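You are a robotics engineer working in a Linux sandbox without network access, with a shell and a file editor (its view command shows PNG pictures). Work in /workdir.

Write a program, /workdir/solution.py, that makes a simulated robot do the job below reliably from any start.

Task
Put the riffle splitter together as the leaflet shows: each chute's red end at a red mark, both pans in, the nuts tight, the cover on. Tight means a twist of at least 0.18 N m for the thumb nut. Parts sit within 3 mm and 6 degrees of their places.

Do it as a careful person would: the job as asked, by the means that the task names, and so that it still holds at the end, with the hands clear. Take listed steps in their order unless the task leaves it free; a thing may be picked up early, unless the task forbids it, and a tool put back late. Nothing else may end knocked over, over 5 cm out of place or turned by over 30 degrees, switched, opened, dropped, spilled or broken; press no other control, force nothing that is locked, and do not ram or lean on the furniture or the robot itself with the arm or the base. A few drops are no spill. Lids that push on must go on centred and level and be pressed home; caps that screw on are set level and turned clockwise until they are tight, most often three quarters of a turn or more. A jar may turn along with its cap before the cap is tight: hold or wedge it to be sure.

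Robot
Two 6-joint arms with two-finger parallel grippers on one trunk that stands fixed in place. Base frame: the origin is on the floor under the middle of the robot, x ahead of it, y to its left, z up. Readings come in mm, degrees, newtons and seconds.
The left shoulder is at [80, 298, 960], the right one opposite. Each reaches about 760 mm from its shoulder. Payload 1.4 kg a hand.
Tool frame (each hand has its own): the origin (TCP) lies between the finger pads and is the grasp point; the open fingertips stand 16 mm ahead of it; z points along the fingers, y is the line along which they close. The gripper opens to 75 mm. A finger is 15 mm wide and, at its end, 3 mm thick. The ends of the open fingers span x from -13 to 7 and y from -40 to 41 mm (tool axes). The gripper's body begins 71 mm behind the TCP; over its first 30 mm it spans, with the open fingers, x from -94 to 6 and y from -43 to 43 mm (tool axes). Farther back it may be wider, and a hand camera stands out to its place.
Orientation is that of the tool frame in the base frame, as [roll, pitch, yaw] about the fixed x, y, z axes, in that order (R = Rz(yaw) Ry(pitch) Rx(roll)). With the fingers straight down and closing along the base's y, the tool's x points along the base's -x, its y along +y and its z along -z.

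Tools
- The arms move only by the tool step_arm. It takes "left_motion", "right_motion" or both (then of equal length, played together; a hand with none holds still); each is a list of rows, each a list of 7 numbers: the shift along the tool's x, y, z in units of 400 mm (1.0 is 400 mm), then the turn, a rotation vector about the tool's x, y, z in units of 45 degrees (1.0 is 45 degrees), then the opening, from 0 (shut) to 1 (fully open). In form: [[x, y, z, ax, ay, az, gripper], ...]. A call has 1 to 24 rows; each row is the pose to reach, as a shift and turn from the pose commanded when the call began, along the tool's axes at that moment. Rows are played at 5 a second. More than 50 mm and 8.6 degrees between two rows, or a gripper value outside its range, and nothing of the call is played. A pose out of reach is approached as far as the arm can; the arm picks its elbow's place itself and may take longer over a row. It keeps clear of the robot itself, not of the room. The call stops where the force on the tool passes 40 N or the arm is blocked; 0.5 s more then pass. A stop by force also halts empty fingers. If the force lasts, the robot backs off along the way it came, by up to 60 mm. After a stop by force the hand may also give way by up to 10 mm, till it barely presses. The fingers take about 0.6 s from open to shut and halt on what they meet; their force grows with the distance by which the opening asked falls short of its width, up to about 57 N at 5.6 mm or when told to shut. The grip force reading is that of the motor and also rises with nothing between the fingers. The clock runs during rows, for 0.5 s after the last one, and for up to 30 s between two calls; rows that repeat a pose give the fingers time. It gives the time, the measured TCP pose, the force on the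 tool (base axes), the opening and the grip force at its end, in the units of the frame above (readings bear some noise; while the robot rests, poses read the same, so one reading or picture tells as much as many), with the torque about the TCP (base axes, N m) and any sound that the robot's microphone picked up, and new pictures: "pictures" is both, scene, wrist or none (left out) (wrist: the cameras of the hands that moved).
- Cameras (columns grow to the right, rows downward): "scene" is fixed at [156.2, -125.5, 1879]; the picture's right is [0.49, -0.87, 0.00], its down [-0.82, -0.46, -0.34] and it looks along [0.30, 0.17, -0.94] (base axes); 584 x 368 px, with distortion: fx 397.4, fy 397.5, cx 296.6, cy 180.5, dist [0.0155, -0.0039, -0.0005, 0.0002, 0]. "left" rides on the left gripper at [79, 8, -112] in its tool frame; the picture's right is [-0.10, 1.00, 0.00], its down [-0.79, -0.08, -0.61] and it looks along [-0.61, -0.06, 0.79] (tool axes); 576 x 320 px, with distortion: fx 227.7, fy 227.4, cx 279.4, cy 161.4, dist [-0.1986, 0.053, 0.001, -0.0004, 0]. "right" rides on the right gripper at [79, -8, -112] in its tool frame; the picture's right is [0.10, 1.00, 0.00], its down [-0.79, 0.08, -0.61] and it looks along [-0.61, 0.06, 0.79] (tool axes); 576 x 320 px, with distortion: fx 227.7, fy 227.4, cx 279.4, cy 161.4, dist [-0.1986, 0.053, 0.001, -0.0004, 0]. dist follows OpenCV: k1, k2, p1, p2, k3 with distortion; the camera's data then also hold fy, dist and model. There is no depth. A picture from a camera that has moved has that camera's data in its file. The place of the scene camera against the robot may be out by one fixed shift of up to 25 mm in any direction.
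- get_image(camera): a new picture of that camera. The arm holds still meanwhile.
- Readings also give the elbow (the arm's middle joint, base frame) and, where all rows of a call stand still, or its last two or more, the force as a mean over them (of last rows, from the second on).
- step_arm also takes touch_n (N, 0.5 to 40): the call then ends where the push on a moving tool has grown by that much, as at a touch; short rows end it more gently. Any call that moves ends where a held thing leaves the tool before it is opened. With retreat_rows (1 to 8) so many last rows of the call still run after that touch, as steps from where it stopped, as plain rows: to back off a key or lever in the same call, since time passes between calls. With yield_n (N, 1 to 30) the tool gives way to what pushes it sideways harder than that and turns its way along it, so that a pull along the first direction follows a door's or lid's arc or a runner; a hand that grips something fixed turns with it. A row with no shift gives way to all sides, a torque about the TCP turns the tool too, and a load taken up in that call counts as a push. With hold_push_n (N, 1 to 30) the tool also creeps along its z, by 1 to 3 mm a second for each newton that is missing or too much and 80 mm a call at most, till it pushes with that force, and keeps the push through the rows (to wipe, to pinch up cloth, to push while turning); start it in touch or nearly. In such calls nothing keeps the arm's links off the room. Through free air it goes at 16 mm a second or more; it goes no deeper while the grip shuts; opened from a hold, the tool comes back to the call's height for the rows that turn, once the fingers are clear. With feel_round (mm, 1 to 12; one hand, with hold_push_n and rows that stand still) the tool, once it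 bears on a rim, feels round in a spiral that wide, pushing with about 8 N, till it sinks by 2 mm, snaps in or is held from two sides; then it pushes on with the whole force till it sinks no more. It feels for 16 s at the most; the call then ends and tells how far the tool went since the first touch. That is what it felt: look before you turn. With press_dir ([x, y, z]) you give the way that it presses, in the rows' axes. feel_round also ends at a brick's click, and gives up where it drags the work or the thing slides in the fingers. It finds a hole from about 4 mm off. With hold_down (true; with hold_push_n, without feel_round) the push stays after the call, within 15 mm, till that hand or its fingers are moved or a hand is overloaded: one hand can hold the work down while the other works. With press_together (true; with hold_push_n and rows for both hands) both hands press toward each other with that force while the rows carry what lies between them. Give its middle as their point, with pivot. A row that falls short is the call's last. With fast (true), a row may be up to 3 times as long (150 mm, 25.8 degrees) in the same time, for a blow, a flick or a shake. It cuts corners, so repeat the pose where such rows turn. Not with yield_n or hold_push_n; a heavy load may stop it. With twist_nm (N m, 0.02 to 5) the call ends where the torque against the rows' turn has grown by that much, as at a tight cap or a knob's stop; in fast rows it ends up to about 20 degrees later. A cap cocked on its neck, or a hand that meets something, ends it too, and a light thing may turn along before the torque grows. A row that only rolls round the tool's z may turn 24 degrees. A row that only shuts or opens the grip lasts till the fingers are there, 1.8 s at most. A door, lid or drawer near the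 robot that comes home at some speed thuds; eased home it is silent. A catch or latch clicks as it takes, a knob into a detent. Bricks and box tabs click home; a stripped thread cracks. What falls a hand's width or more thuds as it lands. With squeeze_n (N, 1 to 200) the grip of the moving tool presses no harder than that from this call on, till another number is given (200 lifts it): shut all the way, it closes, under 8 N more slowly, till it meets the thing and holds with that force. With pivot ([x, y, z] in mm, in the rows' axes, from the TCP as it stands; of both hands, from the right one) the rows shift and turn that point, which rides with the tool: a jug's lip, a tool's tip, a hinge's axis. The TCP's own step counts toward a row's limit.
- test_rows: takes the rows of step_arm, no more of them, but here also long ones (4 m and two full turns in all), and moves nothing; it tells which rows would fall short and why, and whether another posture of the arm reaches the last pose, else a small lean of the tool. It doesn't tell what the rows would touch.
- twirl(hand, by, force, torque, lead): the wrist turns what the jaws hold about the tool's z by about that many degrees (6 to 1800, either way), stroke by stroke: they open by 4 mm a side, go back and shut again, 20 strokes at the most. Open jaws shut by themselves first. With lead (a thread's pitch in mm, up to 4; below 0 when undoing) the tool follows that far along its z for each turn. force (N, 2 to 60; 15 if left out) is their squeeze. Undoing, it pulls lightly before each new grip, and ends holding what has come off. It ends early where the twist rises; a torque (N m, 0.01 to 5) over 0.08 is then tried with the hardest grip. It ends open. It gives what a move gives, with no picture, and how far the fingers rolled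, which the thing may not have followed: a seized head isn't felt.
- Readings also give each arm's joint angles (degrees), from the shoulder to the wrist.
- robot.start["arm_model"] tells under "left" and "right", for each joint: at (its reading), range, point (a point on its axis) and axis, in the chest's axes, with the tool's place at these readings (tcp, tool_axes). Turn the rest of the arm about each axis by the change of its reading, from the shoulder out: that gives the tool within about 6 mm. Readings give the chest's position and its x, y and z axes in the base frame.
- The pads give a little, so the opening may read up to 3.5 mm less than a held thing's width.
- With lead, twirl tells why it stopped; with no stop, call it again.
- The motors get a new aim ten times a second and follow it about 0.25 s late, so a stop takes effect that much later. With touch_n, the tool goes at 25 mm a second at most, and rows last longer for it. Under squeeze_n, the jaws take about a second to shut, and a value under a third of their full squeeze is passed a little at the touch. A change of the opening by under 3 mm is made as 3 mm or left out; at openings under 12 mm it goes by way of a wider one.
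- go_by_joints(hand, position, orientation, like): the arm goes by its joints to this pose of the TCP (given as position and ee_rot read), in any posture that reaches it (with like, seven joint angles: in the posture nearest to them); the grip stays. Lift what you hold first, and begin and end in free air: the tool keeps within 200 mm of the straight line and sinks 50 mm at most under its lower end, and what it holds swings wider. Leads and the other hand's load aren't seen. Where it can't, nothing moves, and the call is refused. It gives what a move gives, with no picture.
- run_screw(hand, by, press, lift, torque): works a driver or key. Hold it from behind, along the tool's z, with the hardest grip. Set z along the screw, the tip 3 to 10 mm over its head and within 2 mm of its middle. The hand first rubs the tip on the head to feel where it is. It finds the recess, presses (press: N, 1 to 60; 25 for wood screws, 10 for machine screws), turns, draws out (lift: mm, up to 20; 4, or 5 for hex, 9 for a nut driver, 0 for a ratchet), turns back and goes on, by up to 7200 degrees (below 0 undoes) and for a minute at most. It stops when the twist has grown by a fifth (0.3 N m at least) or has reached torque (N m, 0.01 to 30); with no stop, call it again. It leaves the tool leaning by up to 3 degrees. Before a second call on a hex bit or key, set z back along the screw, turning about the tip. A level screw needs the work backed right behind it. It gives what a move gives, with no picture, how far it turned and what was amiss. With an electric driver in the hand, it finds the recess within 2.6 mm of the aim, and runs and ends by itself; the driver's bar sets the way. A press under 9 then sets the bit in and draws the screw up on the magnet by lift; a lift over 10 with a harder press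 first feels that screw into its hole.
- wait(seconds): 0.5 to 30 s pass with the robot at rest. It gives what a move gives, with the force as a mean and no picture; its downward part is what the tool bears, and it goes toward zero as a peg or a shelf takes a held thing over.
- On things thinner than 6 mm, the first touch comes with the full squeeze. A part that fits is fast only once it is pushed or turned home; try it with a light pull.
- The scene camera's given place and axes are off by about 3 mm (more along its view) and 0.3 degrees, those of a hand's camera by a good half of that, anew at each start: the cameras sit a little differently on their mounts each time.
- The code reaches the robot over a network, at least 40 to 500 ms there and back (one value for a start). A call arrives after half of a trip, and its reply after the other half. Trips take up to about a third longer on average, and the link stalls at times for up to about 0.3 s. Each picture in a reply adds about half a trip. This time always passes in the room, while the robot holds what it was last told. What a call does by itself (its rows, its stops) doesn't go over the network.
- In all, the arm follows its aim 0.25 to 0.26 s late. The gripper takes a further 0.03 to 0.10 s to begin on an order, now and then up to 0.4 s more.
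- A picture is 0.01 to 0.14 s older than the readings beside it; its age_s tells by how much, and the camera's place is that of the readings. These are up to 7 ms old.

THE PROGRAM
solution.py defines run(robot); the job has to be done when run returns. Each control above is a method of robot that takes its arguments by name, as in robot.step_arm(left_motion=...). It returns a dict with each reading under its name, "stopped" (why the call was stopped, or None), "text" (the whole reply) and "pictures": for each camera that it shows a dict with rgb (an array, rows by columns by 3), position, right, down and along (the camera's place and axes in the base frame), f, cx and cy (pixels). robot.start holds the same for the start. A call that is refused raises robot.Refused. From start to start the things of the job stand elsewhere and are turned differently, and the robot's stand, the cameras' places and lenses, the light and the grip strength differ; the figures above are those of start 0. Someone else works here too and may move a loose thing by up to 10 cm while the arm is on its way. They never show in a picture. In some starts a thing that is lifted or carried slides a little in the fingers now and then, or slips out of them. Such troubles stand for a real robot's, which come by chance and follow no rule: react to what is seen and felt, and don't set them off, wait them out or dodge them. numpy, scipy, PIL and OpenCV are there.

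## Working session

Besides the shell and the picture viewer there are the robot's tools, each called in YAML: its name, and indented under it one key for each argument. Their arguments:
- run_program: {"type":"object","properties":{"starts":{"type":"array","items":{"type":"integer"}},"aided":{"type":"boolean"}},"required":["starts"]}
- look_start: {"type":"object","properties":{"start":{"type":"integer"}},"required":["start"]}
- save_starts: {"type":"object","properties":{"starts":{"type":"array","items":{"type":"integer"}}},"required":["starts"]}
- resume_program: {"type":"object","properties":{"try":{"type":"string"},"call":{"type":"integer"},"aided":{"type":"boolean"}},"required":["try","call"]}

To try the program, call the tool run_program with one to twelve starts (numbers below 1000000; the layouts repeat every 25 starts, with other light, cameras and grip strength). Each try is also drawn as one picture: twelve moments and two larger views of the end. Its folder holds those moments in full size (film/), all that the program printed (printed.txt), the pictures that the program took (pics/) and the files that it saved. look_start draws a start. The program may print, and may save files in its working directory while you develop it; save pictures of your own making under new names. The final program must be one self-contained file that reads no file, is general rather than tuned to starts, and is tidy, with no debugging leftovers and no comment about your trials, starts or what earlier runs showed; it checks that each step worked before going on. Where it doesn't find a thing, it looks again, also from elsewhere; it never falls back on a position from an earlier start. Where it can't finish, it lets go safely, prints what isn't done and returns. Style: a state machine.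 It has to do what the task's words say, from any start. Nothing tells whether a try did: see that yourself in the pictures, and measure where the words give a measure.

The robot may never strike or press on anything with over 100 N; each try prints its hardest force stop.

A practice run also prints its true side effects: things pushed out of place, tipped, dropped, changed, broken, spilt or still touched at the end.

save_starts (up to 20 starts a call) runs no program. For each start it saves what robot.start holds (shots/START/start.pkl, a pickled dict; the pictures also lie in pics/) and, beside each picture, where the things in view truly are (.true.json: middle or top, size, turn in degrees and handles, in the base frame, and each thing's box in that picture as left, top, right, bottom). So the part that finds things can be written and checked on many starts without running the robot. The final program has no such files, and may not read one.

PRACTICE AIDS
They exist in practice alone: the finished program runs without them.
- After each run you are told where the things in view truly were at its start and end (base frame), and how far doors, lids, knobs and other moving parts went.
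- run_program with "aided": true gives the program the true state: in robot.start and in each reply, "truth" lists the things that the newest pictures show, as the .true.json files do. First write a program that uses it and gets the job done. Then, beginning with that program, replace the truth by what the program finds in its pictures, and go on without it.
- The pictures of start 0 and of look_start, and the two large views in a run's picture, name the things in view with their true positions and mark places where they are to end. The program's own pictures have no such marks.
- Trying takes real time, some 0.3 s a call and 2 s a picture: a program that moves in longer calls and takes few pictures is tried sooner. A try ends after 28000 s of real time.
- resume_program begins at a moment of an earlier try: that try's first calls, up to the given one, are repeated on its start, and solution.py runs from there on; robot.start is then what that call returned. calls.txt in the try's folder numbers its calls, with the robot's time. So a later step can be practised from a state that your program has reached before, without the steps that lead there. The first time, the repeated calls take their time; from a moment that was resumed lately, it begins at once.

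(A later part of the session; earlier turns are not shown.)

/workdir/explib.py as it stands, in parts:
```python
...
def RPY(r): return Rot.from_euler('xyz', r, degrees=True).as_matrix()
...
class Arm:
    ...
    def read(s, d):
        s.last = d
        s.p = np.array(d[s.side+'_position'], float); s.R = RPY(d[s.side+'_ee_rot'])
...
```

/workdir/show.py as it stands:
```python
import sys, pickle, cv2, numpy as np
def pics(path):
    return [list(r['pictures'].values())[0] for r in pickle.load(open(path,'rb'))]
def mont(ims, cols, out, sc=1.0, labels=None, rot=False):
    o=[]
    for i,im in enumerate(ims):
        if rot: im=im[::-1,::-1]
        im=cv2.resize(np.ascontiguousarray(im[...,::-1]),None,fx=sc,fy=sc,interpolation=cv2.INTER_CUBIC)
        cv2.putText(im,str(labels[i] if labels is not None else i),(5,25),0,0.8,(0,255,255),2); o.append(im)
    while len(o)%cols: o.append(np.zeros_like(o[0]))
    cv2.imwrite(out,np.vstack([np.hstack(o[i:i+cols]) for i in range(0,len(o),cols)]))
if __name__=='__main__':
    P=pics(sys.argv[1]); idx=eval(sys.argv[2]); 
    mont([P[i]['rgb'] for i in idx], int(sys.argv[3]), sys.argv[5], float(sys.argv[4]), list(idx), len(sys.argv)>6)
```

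View /workdir/tmp/a.png

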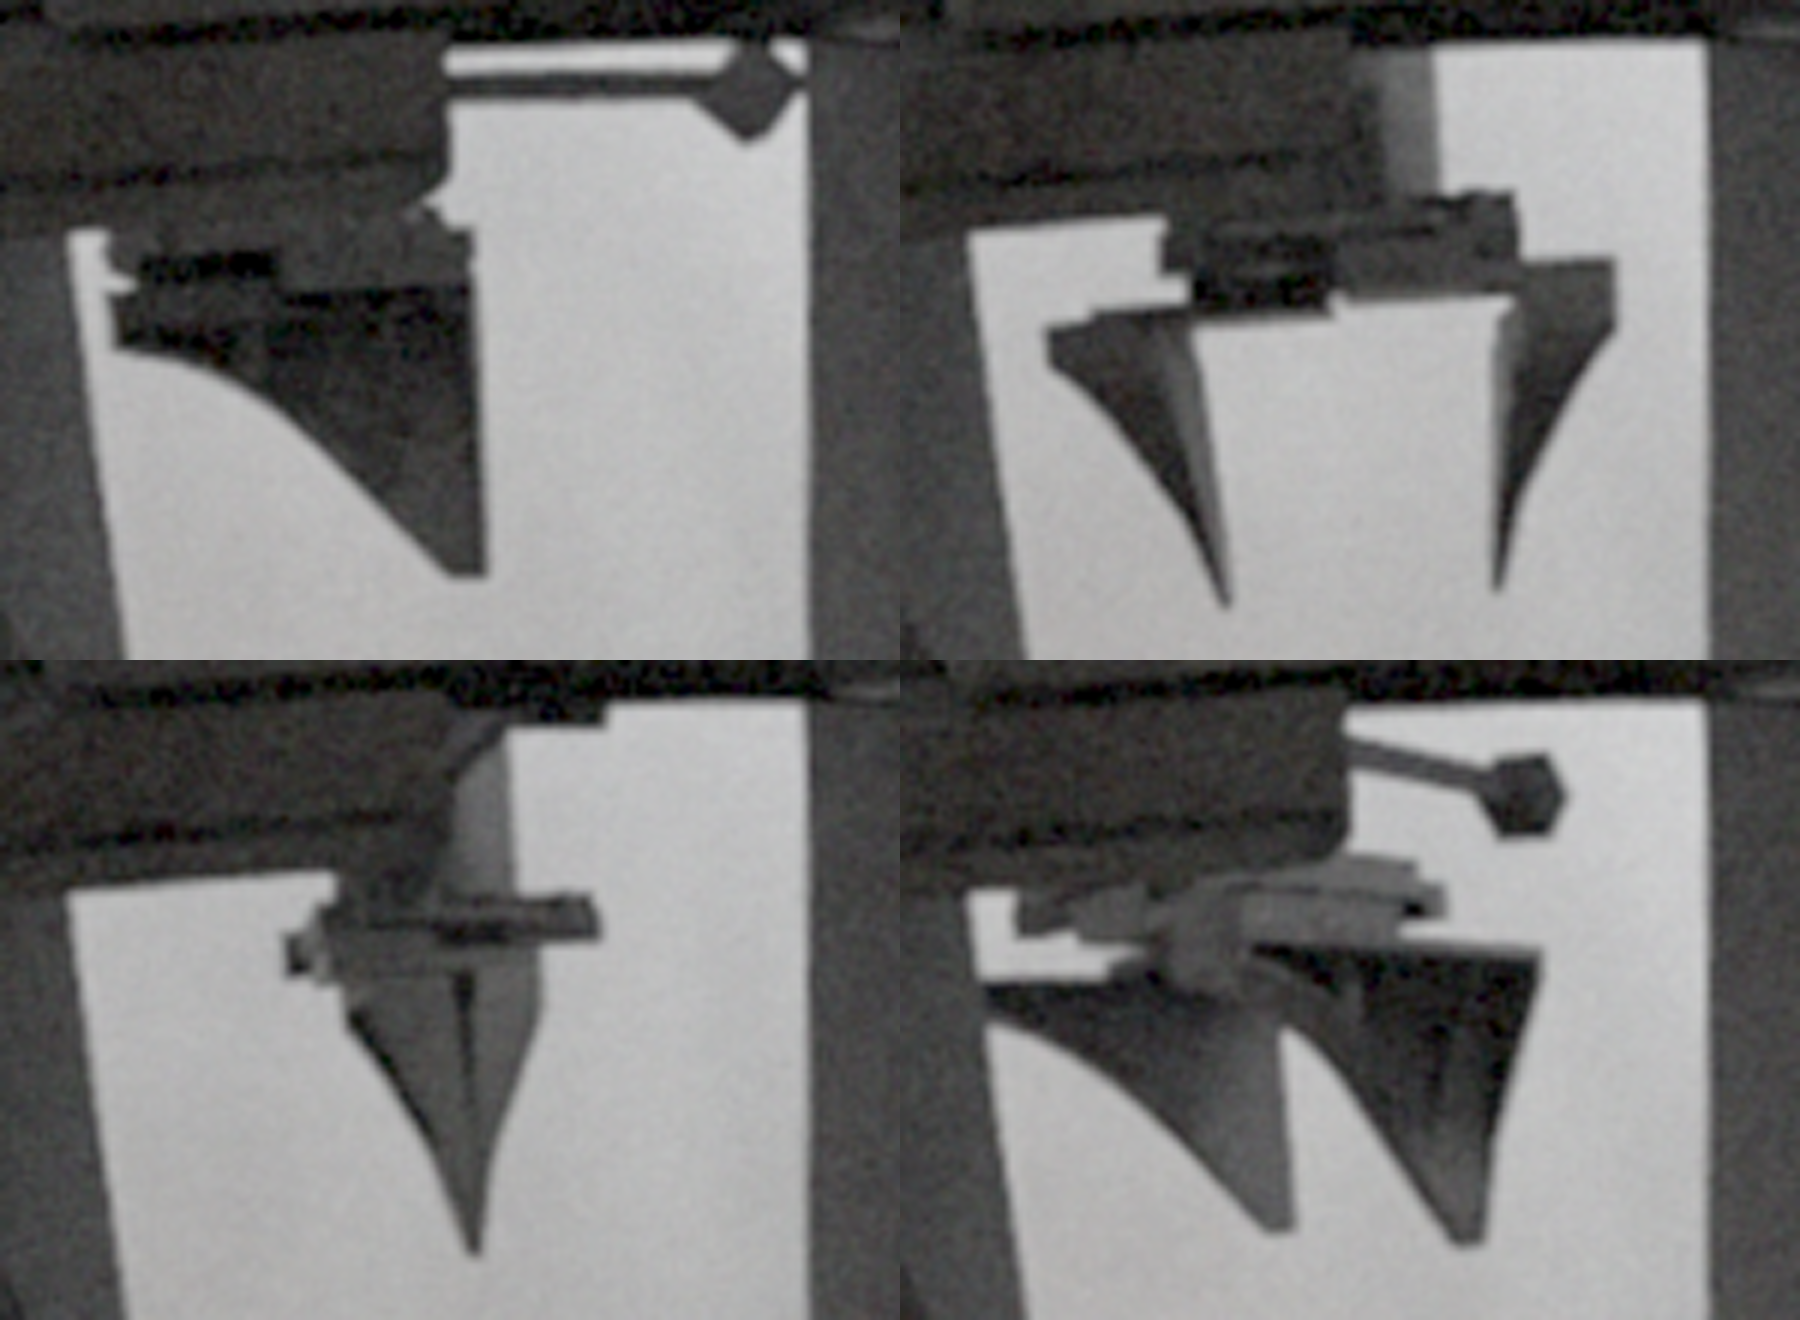

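View /workdir/tmp/b.png

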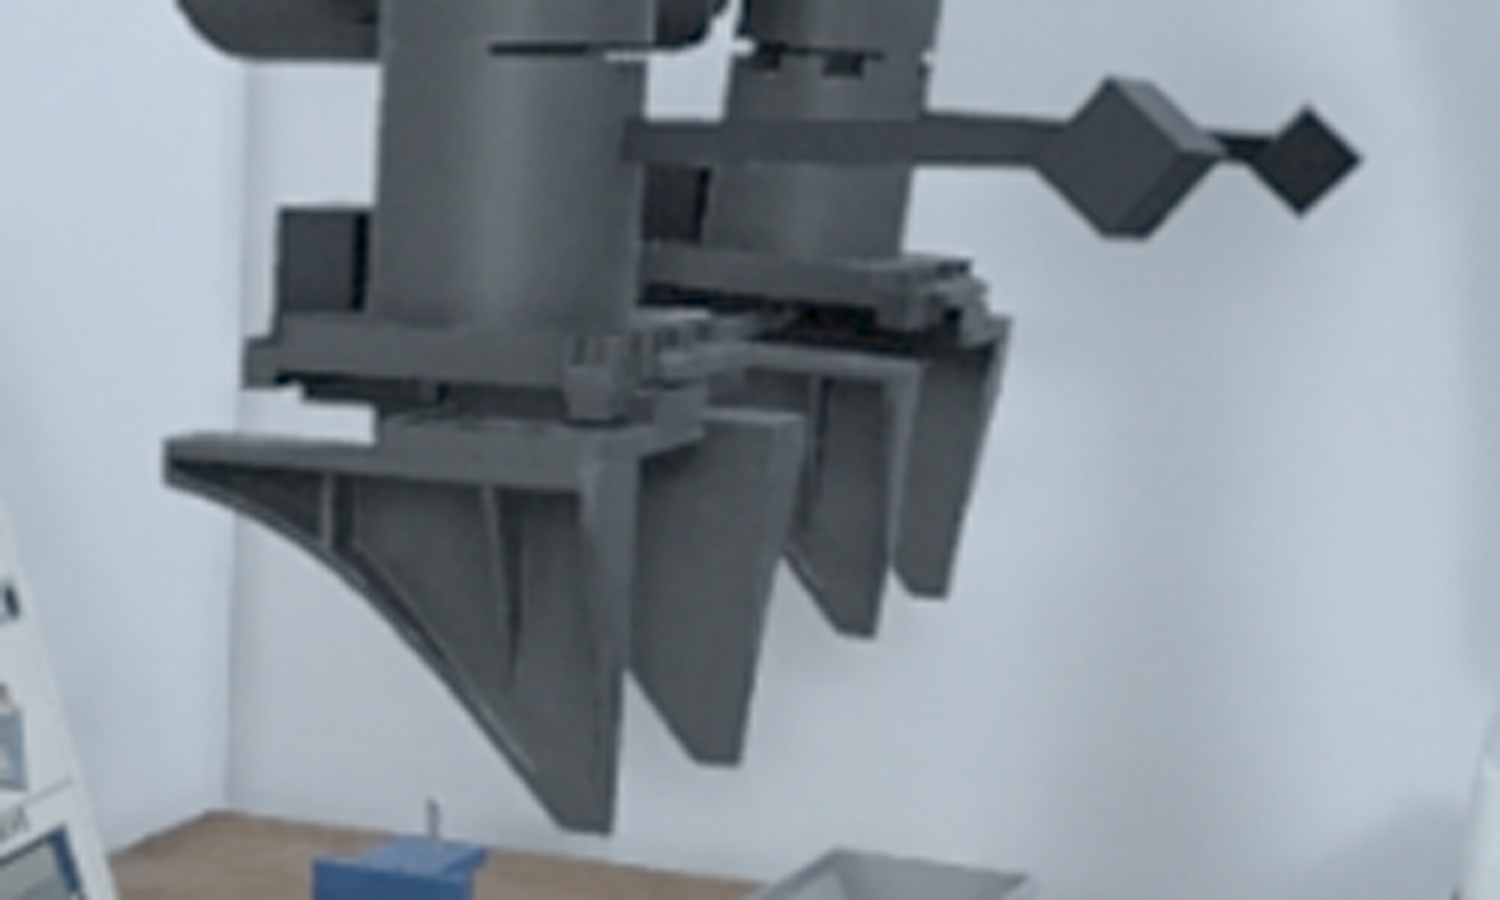

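```bash
cd /workdir; cat > k1.py <<'EOF'
from show import *
from explib import *
np.set_printoptions(precision=2, suppress=True, linewidth=200)
for side in ('left','right'):
  ims=[]
  for s in range(0,25):
    st=pickle.load(open(f'shots/{s}/start.pkl','rb')); pic=st['pictures'][side]
    Rr=RPY(st[side+'_ee_rot']); Rc=np.array([pic['right'],pic['down'],pic['along']]).T
    if s<10: print(side,s,Rr.T@(pic['position']-np.array(st[side+'_position'])), Rot.from_matrix(Rr.T@Rc).as_rotvec(degrees=True),pic['f'],pic['cx'],pic['cy'],pic['dist'])
    im=pic['rgb']; im=(255*(im/255.)**0.6).astype(np.uint8)
    im=im[110:250,120:450].copy(); ims.append(im)
  mont(ims,5,f'tmp/{side}.png',1.1)
EOF
python3 k1.py
```

```text
left 0 [  77.66    8.27 -112.61] [-28.4  -31.29  91.83] 227.7 279.4 161.4 [-0.2   0.05  0.   -0.    0.  ]
left 1 [  78.94    6.98 -112.51] [-28.47 -31.31  91.75] 227.7 279.4 161.4 [-0.2   0.05  0.   -0.    0.  ]
left 2 [  79.1     8.65 -112.51] [-28.46 -31.33  91.75] 227.7 279.4 161.4 [-0.2   0.05  0.   -0.    0.  ]
left 3 [  79.45    6.92 -112.32] [-28.52 -31.35  91.79] 227.7 279.4 161.4 [-0.2   0.05  0.   -0.    0.  ]
left 4 [  79.73    6.93 -112.25] [-28.48 -31.35  91.74] 227.7 279.4 161.4 [-0.2   0.05  0.   -0.    0.  ]
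left 5 [  78.48    7.04 -112.43] [-28.39 -31.34  91.8 ] 227.7 279.4 161.4 [-0.2   0.05  0.   -0.    0.  ]
left 6 [  78.53    7.09 -112.32] [-28.44 -31.32  91.76] 227.7 279.4 161.4 [-0.2   0.05  0.   -0.    0.  ]
left 7 [  77.67    7.7  -112.53] [-28.44 -31.37  91.76] 227.7 279.4 161.4 [-0.2   0.05  0.   -0.    0.  ]
left 8 [  79.65    8.69 -112.63] [-28.4  -31.36  91.79] 227.7 279.4 161.4 [-0.2   0.05  0.   -0.    0.  ]
left 9 [  79.65    7.39 -112.38] [-28.42 -31.44  91.84] 227.7 279.4 161.4 [-0.2   0.05  0.   -0.    0.  ]
right 0 [  78.52   -8.06 -113.04] [-30.5  -27.66  81.15] 227.7 279.4 161.4 [-0.2   0.05  0.   -0.    0.  ]
right 1 [  79.24   -8.05 -113.04] [-30.67 -27.73  81.09] 227.7 279.4 161.4 [-0.2   0.05  0.   -0.    0.  ]
right 2 [  78.52   -7.37 -112.97] [-30.57 -27.63  81.1 ] 227.7 279.4 161.4 [-0.2   0.05  0.   -0.    0.  ]
right 3 [  79.59   -7.98 -112.82] [-30.65 -27.63  81.15] 227.7 279.4 161.4 [-0.2   0.05  0.   -0.    0.  ]
right 4 [  79.29   -7.47 -112.87] [-30.61 -27.79  81.06] 227.7 279.4 161.4 [-0.2   0.05  0.   -0.    0.  ]
right 5 [  79.43   -8.07 -113.18] [-30.55 -27.77  81.1 ] 227.7 279.4 161.4 [-0.2   0.05  0.   -0.    0.  ]
right 6 [  79.01   -8.13 -112.84] [-30.55 -27.62  81.05] 227.7 279.4 161.4 [-0.2   0.05  0.   -0.    0.  ]
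right 7 [  78.61   -8.1  -112.95] [-30.52 -27.69  81.05] 227.7 279.4 161.4 [-0.2   0.05  0.   -0.    0.  ]
right 8 [  78.63   -7.2  -112.97] [-30.49 -27.69  81.12] 227.7 279.4 161.4 [-0.2   0.05  0.   -0.    0.  ]
right 9 [  79.69   -7.78 -112.94] [-30.66 -27.83  81.13] 227.7 279.4 161.4 [-0.2   0.05  0.   -0.    0.  ]
```

View /workdir/tmp/left.png

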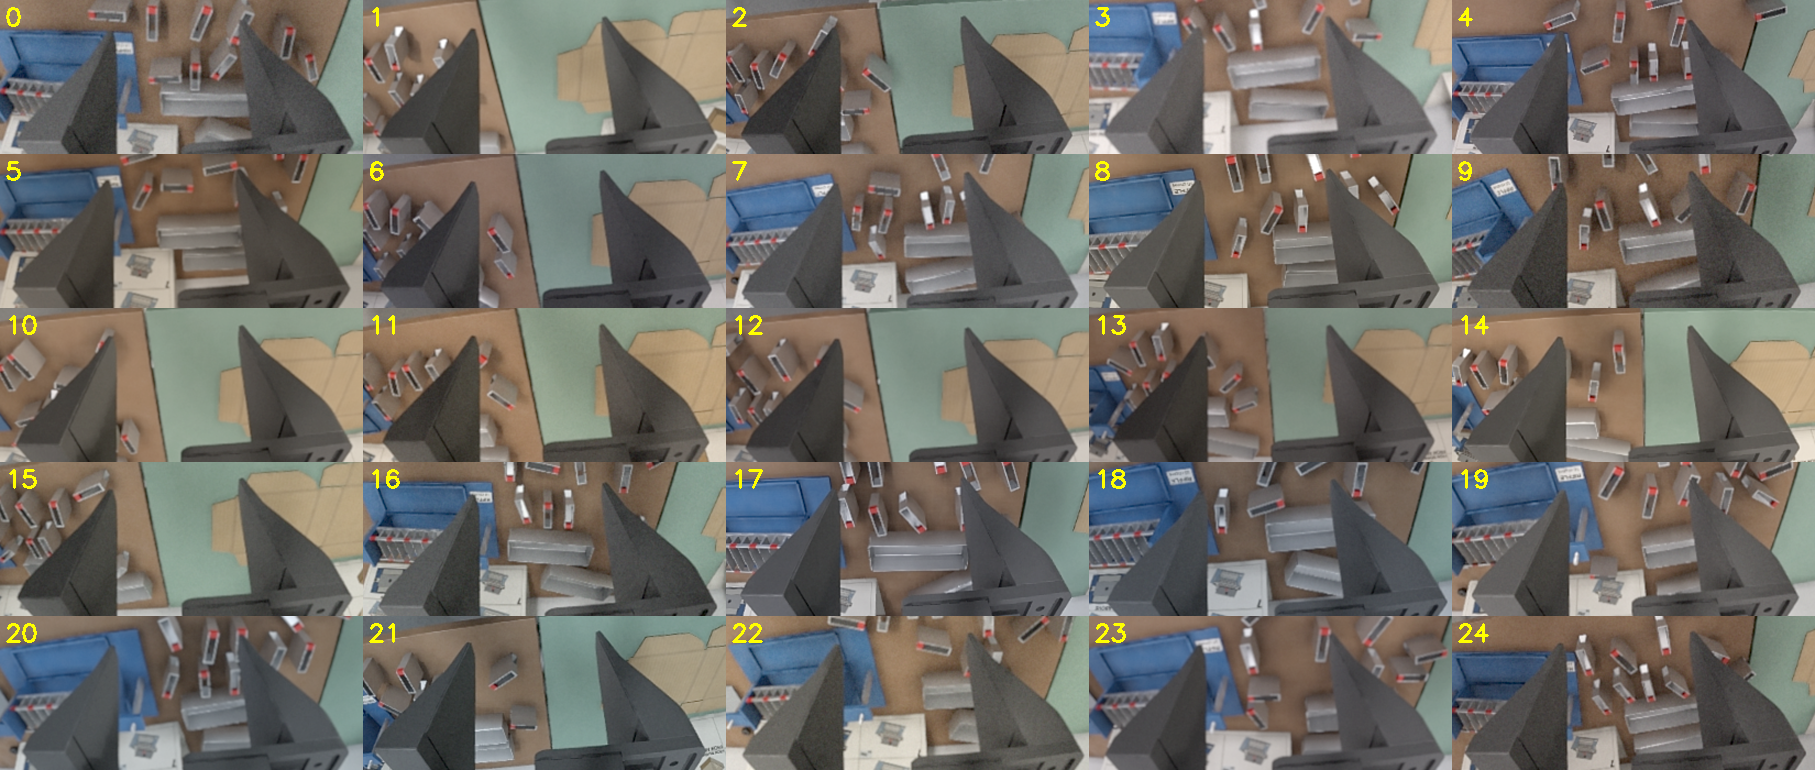

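```bash
cd /workdir; df -h . | tail -1; mkdir -p src; cat > src/a_geo.py <<'EOF'
import cv2
import numpy as np
from scipy.spatial.transform import Rotation

# ---------------------------------------------------------------- geometry
# Lengths are in mm, angles in degrees; a pose is a 4 x 4 matrix.

EX, EY, EZ = np.eye(3)


def unit(v):
    v = np.asarray(v, float)
    return v / np.maximum(np.linalg.norm(v, axis=-1, keepdims=True), 1e-9)


def shift(x=0.0, y=0.0, z=0.0):
    T = np.eye(4)
    T[:3, 3] = x, y, z
    return T


def turn(vector):
    T = np.eye(4)
    T[:3, :3] = cv2.Rodrigues(np.radians(np.asarray(vector, float)))[0]
    return T


def rx(angle):
    return turn(EX * angle)


def ry(angle):
    return turn(EY * angle)


def rz(angle):
    return turn(EZ * angle)


def inv(T):
    U = np.eye(4)
    U[:3, :3] = T[:3, :3].T
    U[:3, 3] = -T[:3, :3].T @ T[:3, 3]
    return U


def apply(T, points):
    return np.asarray(points, float) @ T[:3, :3].T + T[:3, 3]


def rotvec(T):
    return Rotation.from_matrix(T[:3, :3]).as_rotvec(degrees=True)


def nudge(T, d):
    """T shifted by d[:3] and turned about its own origin by d[3:], both along the outer axes."""
    U = turn(d[3:]) @ T
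    U[:3, 3] = T[:3, 3] + d[:3]
    return U


def gap(A, B):
    """The nudge that takes A to B."""
    return np.r_[B[:3, 3] - A[:3, 3], rotvec(B @ inv(A))]


def yaw_of(T):
    return float(np.degrees(np.arctan2(T[1, 0] - T[0, 1], T[0, 0] + T[1, 1])))


def tilt_of(T):
    return float(np.degrees(np.arccos(np.clip(T[2, 2], -1, 1))))


def wrap(angle, period=360.0):
    return (angle + period / 2) % period - period / 2


def flat(x, y, z, yaw):
    return shift(x, y, z) @ rz(yaw)


def skew(v):
    return np.array([[0, -v[2], v[1]], [v[2], 0, -v[0]], [-v[1], v[0], 0.0]])


def lever(source, target):
    """Matrix that re-expresses a nudge about the point source as one about the point target."""
    M = np.eye(6)
    M[:3, 3:] = -skew(np.asarray(target) - source) * np.radians(1)
    return M


def spread(*sigmas):
    return np.diag(np.square(np.array(sigmas, float)))

EOF
cat > src/b_shape.py <<'EOF'

# ---------------------------------------------------------------- shapes

NOTHING, BLUE, RED, STEEL, BLACK, BENCH = range(6)      # materials
HUE, REDNESS, DARK, RIDGE, LIGHT = range(5)             # what marks an edge in a picture
FACES = ((0, 3, 2, 1), (4, 5, 6, 7), (0, 1, 5, 4), (1, 2, 6, 5), (2, 3, 7, 6), (3, 0, 4, 7))
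PLANES = 10


class Shape:
    """Convex solids, and the edges and bright rims on them that a camera can follow."""

    def __init__(self):
        self.planes = np.zeros((0, PLANES, 4))
        self.materials = np.zeros(0, int)
        self.edges, self.rims, self.rods = [], [], []
        self.skin = np.zeros((0, 3))

    def _solid(self, planes, material, skin):
        planes = planes + planes[:1] * (PLANES - len(planes))
        self.planes = np.concatenate([self.planes, [planes]])
        self.materials = np.append(self.materials, material)
        self.skin = np.vstack([self.skin, skin])

    def block(self, corners, material, outline=True):
        """A solid with two four-cornered ends."""
        c = np.array(corners, float)
        planes, skin, sides = [], [], {}
        for face in FACES:
            p = c[list(face)]
            n = unit(np.cross(p[2] - p[0], p[3] - p[1]))
            n = n * np.sign(n @ (p.mean(0) - c.mean(0)))
            planes.append([*n, (p @ n).max()])
            u, v = np.meshgrid(*[np.linspace(0, 1, int(np.linalg.norm(p[k] - p[0]) / 9) + 2) for k in (1, 3)])
            u, v = u.reshape(-1, 1), v.reshape(-1, 1)
            skin.append((1 - v) * ((1 - u) * p[0] + u * p[1]) + v * ((1 - u) * p[3] + u * p[2]))
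            for i, j in zip(face, face[1:] + face[:1]):
                sides.setdefault((min(i, j), max(i, j)), []).append(n)
        self._solid(planes, material, np.unique(np.vstack(skin).round(), axis=0))
        if outline:
            self.edges += [(c[i], c[j], n[0], n[1], material) for (i, j), n in sides.items()]

    def box(self, xs, ys, zs, material, outline=True):
        ring = ((0, 0), (1, 0), (1, 1), (0, 1))
        self.block([(xs[i], ys[j], z) for z in zs for i, j in ring], material, outline)

    def rod(self, a, b, radius, material, outline=True):
        a, b = np.array(a, float), np.array(b, float)
        w = unit(b - a)
        u = unit(np.cross(w, EX if abs(w[0]) < 0.9 else EY))
        ring = [np.cos(t) * u + np.sin(t) * np.cross(w, u) for t in np.arange(8) * np.pi / 4]
        planes = [[*n, n @ a + radius * 0.97] for n in ring] + [[*w, w @ b], [*-w, -w @ a]]
        stops = np.linspace(a, b, int(np.linalg.norm(b - a) / 9) + 2)
        self._solid(planes, material, np.vstack([stops + radius * n for n in ring]))
        if outline:
            self.rods.append((a, b, radius, material))

    def tub(self, bottom, top, height, wall, outline=True):
        """Four walls that lean outward; bottom and top are the outer half sizes."""
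        ring = ((-1, -1), (1, -1), (1, 1), (-1, 1))
        for s, t in zip(ring, ring[1:] + ring[:1]):
            self.block([(k[0] * (size[0] - inset), k[1] * (size[1] - inset), z)
                        for size, z in ((bottom, 0), (top, height))
                        for k, inset in ((s, 0), (t, 0), (t, wall), (s, wall))], STEEL, outline)

    def rim(self, a, b, kind=RIDGE):
        self.rims.append((np.array(a, float), np.array(b, float), kind))

    def outline(self, eye, spacing):
        """Points of the outline seen from eye, each with its tangent, outward way, material and fixed kind."""
        rows = []

        def line(a, b, out, material, kind=-1):
            length = np.linalg.norm(b - a)
            count = max(1, round(length / spacing))
            points = a + np.outer((np.arange(count) + 0.5) / count, b - a)
            rows.append(np.hstack([points, np.tile([*(b - a) / length, *out, material, kind], (count, 1))]))

        for a, b, n, m, material in self.edges:
            if (n @ (eye - a) > 0) != (m @ (eye - a) > 0):
                line(a, b, n + m, material)
        for a, b, kind in self.rims:
            line(a, b, np.cross(b - a, EZ), STEEL, kind)
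        for a, b, radius, material in self.rods:
            w = unit(b - a)
            toward = eye - a - w * (w @ (eye - a))
            u = unit(toward)
            v = np.cross(w, u)
            graze = np.arccos(min(radius / np.linalg.norm(toward), 1))
            for t in (graze, -graze):
                n = np.cos(t) * u + np.sin(t) * v
                line(a + radius * n, b + radius * n, n, material)
            count = max(3, round(np.pi * radius / spacing * 1.5))
            for end, way in ((a, -w), (b, w)):
                arc = (-graze, graze) if way @ (eye - end) < 0 or material == RED else (graze, 2 * np.pi - graze)
                for t in np.linspace(*arc, count + 2)[1:-1]:
                    n = np.cos(t) * u + np.sin(t) * v
                    rows.append([[*(end + radius * n), *np.cross(w, n), *(way if material == RED else n + way),
                                  material, -1]])
        rows = np.vstack(rows)
        return rows[:, :3], rows[:, 3:6], rows[:, 6:9], rows[:, 9].astype(int), rows[:, 10].astype(int)

    def cast(self, eye, rays):
        """Distance to the first solid along each ray, and its material."""
        normals = self.planes[..., :3].astype(np.float32)
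        room = (self.planes[..., 3] - self.planes[..., :3] @ eye).astype(np.float32)
        rate = np.einsum('spk,rk->psr', normals, rays.astype(np.float32), optimize=True)
        t = room.T[..., None] / np.where(np.abs(rate) < 1e-7, np.float32(1e-7), rate)
        enter = np.where(rate < -1e-7, t, -np.inf).max(0)
        leave = np.where(rate < -1e-7, np.inf, t).min(0)
        enter[(enter > leave) | (enter < 0)] = np.inf
        distance = enter.min(0)
        return distance, np.where(np.isfinite(distance), self.materials[enter.argmin(0)], NOTHING)

    def distance(self, points):
        """How far each point is at least from the solids; negative inside."""
        over = np.einsum('spk,rk->psr', self.planes[..., :3], points, optimize=True)
        return (over - self.planes[..., 3].T[..., None]).max(0).min(0)

EOF
cat > vis0.py <<'EOF'
exec(open('src/a_geo.py').read()); exec(open('src/b_shape.py').read())
import pickle
from scipy.ndimage import map_coordinates
np.set_printoptions(precision=2, suppress=True, linewidth=200)
def cam_of(pic):
    T=np.eye(4); T[:3,:3]=Rotation.from_matrix(np.array([pic['right'],pic['down'],pic['along']]).T).as_matrix(); T[:3,3]=pic['position']; return T
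def tool_of(rep,side):
    T=np.eye(4); T[:3,:3]=Rotation.from_euler('xyz',rep[side+'_ee_rot'],degrees=True).as_matrix(); T[:3,3]=rep[side+'_position']; return T
def proj(pic,d):
    x=d[:,0]/d[:,2]; y=d[:,1]/d[:,2]; r2=x*x+y*y; k=pic['dist']; s=1+k[0]*r2+k[1]*r2*r2
    return np.c_[pic['f']*(x*s+2*k[2]*x*y+k[3]*(r2+2*x*x))+pic['cx'], pic['fy']*(y*s+k[2]*(r2+2*y*y)+2*k[3]*x*y)+pic['cy']]
def rays(pic,uv):
    K=np.array([[pic['f'],0,pic['cx']],[0,pic['fy'],pic['cy']],[0,0,1]])
    n=cv2.undistortPointsIter(np.asarray(uv,float).reshape(-1,1,2),K,np.asarray(pic['dist'],float),None,None,(3,40,1e-9)).reshape(-1,2)
    return unit(np.c_[n,np.ones(len(n))])
EOF
cat > k2.py <<'EOF'
exec(open('vis0.py').read())
log=pickle.load(open('runs/007_start0/log.pkl','rb'))
# finger silhouettes: back-project the outer contour onto planes x=const and compare between openings
for side,idx in (('left',range(0,5)),('right',range(6,11))):
  M=inv(tool_of(log[idx[0]],side))@cam_of(log[idx[0]]['pictures'][side]); print(M[:3,3])
  for X in (4,6,8):
    print('plane x',X)
    for i in idx:
        rep=log[i]; pic=rep['pictures'][side]; w=rep[side+'_width']
        g=cv2.cvtColor(pic['rgb'],cv2.COLOR_RGB2GRAY).astype(np.float32)
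        out=[]
        for sg in (-1,1):
            row=[]
            for z in (14,8,0,-10,-20,-30,-40,-50):
                ys=w/2+np.arange(45,-3,-.05); uv=proj(pic,apply(inv(M),np.c_[np.full(len(ys),X),sg*ys,np.full(len(ys),z)]))
                v=map_coordinates(g,uv.T[::-1],order=1); bg=np.median(v[:60]); k=np.argmax(v<(bg+25)/2)
                row.append(ys[k]-w/2)
            out.append(row)
        print(side,w,np.array(out[0]),np.array(out[1]))
EOF
python3 k2.py
```

```text
/dev/vda        252G  1.6G   80G   2% /
[  78.36    8.14 -111.74]
plane x 4
left 75.0 [ 3.15  4.15  5.5   7.3  11.2  15.25 19.35 23.6 ] [ 3.95  5.05  6.5   8.1  12.05 16.1  20.3  24.  ]
left 56.0 [ 3.    4.05  5.45  7.2  11.   15.2  19.3  23.5 ] [ 3.85  4.85  6.25  8.1  11.9  16.   20.25 23.95]
left 38.0 [ 2.9   3.9   5.3   7.05 10.95 15.05 19.2  23.4 ] [ 3.75  4.8   6.15  8.   11.9  15.95 20.15 23.95]
left 19.0 [ 2.85  3.85  5.3   7.1  10.85 14.95 19.1  23.25] [ 3.6   4.65  6.1   7.9  11.65 15.95 20.1  23.95]
left 0.0 [ 1.55  2.65  4.05  5.8   9.55 13.65 17.75 22.  ] [ 2.35  3.5   4.9   6.65 10.4  14.55 18.75 22.7 ]
plane x 6
left 75.0 [45.    2.25  3.6   5.4   8.5  12.7  16.95 21.05] [45.    3.45  4.9   6.7   9.9  14.05 18.2  22.15]
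left 56.0 [45.    2.4   3.8   5.55  8.6  12.85 17.05 21.15] [45.    3.65  5.05  6.75 10.05 14.15 18.35 22.35]
left 38.0 [45.    2.55  3.95  5.7   8.85 13.   17.1  21.25] [45.    3.75  5.15  7.   10.15 14.25 18.55 22.55]
left 19.0 [45.    2.7   4.2   5.9   8.95 13.1  17.3  21.4 ] [45.    3.95  5.4   7.2  10.2  14.55 18.65 22.75]
left 0.0 [45.    1.75  3.15  4.95  8.05 12.15 16.3  20.5 ] [45.    3.    4.4   6.15  9.3  13.55 17.65 21.8 ]
plane x 8
left 75.0 [45.    0.35  1.7   3.5   6.   10.2  14.35 18.5 ] [45.    2.    3.55  5.1   7.7  11.9  16.1  20.2 ]
left 56.0 [45.    0.7   2.15  3.9   6.4  10.65 14.75 18.85] [45.    2.35  3.8   5.55  8.1  12.3  16.45 20.55]
left 38.0 [45.    1.1   2.55  4.2   6.8  10.95 15.1  19.15] [45.    2.7   4.2   6.    8.45 12.65 16.85 21.  ]
left 19.0 [45.    1.55  3.    4.75  7.25 11.4  15.55 19.6 ] [45.    3.15  4.65  6.45  8.95 13.15 17.3  21.4 ]
left 0.0 [45.    0.8   2.35  4.05  6.55 10.65 14.8  18.95] [45.    2.45  4.    5.7   8.3  12.35 16.6  20.75]
[  78.17   -7.82 -111.98]
plane x 4
right 75.0 [ 4.3   5.35  6.75  8.85 12.9  16.7  20.95 23.9 ] [ 3.4   4.35  5.85  8.05 12.25 16.5  20.6  24.75]
right 56.0 [ 4.2   5.25  6.65  8.65 12.8  16.9  20.95 23.9 ] [ 3.35  4.45  6.    8.1  12.1  16.35 20.6  24.75]
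right 38.0 [ 4.05  5.05  6.5   8.6  12.75 16.85 20.95 24.05] [ 3.15  4.35  5.8   8.   12.1  16.35 20.45 24.7 ]
right 19.0 [ 4.1  5.1  6.4  8.5 12.5 16.7 20.8 24.1] [ 3.25  4.25  5.7   7.9  12.   16.2  20.5  24.65]
right 0.0 [ 2.85  3.85  5.25  7.15 11.25 15.45 19.55 23.05] [ 2.    3.05  4.5   6.65 10.8  15.   19.2  23.35]
plane x 6
right 75.0 [ 2.8   3.8   5.2   7.   10.7  14.65 18.8  22.15] [ 1.35  2.45  4.05  5.8   9.75 13.95 18.1  22.2 ]
right 56.0 [ 2.85  4.    5.4   7.15 11.   15.   19.   22.4 ] [ 1.75  2.75  4.25  5.95 10.   14.   18.25 22.4 ]
right 38.0 [ 3.05  4.15  5.5   7.2  11.05 15.15 19.3  22.75] [ 1.8   2.9   4.35  6.2  10.   14.2  18.5  22.55]
right 19.0 [ 3.25  4.4   5.7   7.4  11.15 15.3  19.35 23.  ] [ 2.    3.15  4.6   6.45 10.25 14.5  18.6  22.75]
right 0.0 [ 2.25  3.4   4.75  6.55 10.15 14.3  18.45 22.2 ] [ 1.    2.2   3.6   5.45  9.25 13.45 17.65 21.85]
plane x 8
right 75.0 [45.    2.35  3.7   5.45  8.55 12.45 16.65 20.35] [45.    0.65  2.05  3.85  7.15 11.3  15.45 19.7 ]
right 56.0 [45.    2.75  4.1   5.9   8.95 13.15 16.95 20.9 ] [45.    1.15  2.55  4.3   7.7  11.65 15.85 20.05]
right 38.0 [45.    3.1   4.45  6.25  9.25 13.4  17.5  21.45] [45.    1.45  2.9   4.7   7.95 12.05 16.35 20.55]
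right 19.0 [45.    3.6   4.95  6.65  9.8  13.9  18.1  21.9 ] [45.    1.95  3.45  5.2   8.4  12.55 16.75 21.  ]
right 0.0 [45.    3.    4.3   6.    9.1  13.25 17.3  21.3 ] [45.    1.3   2.7   4.6   7.7  11.95 16.1  20.3 ]
```

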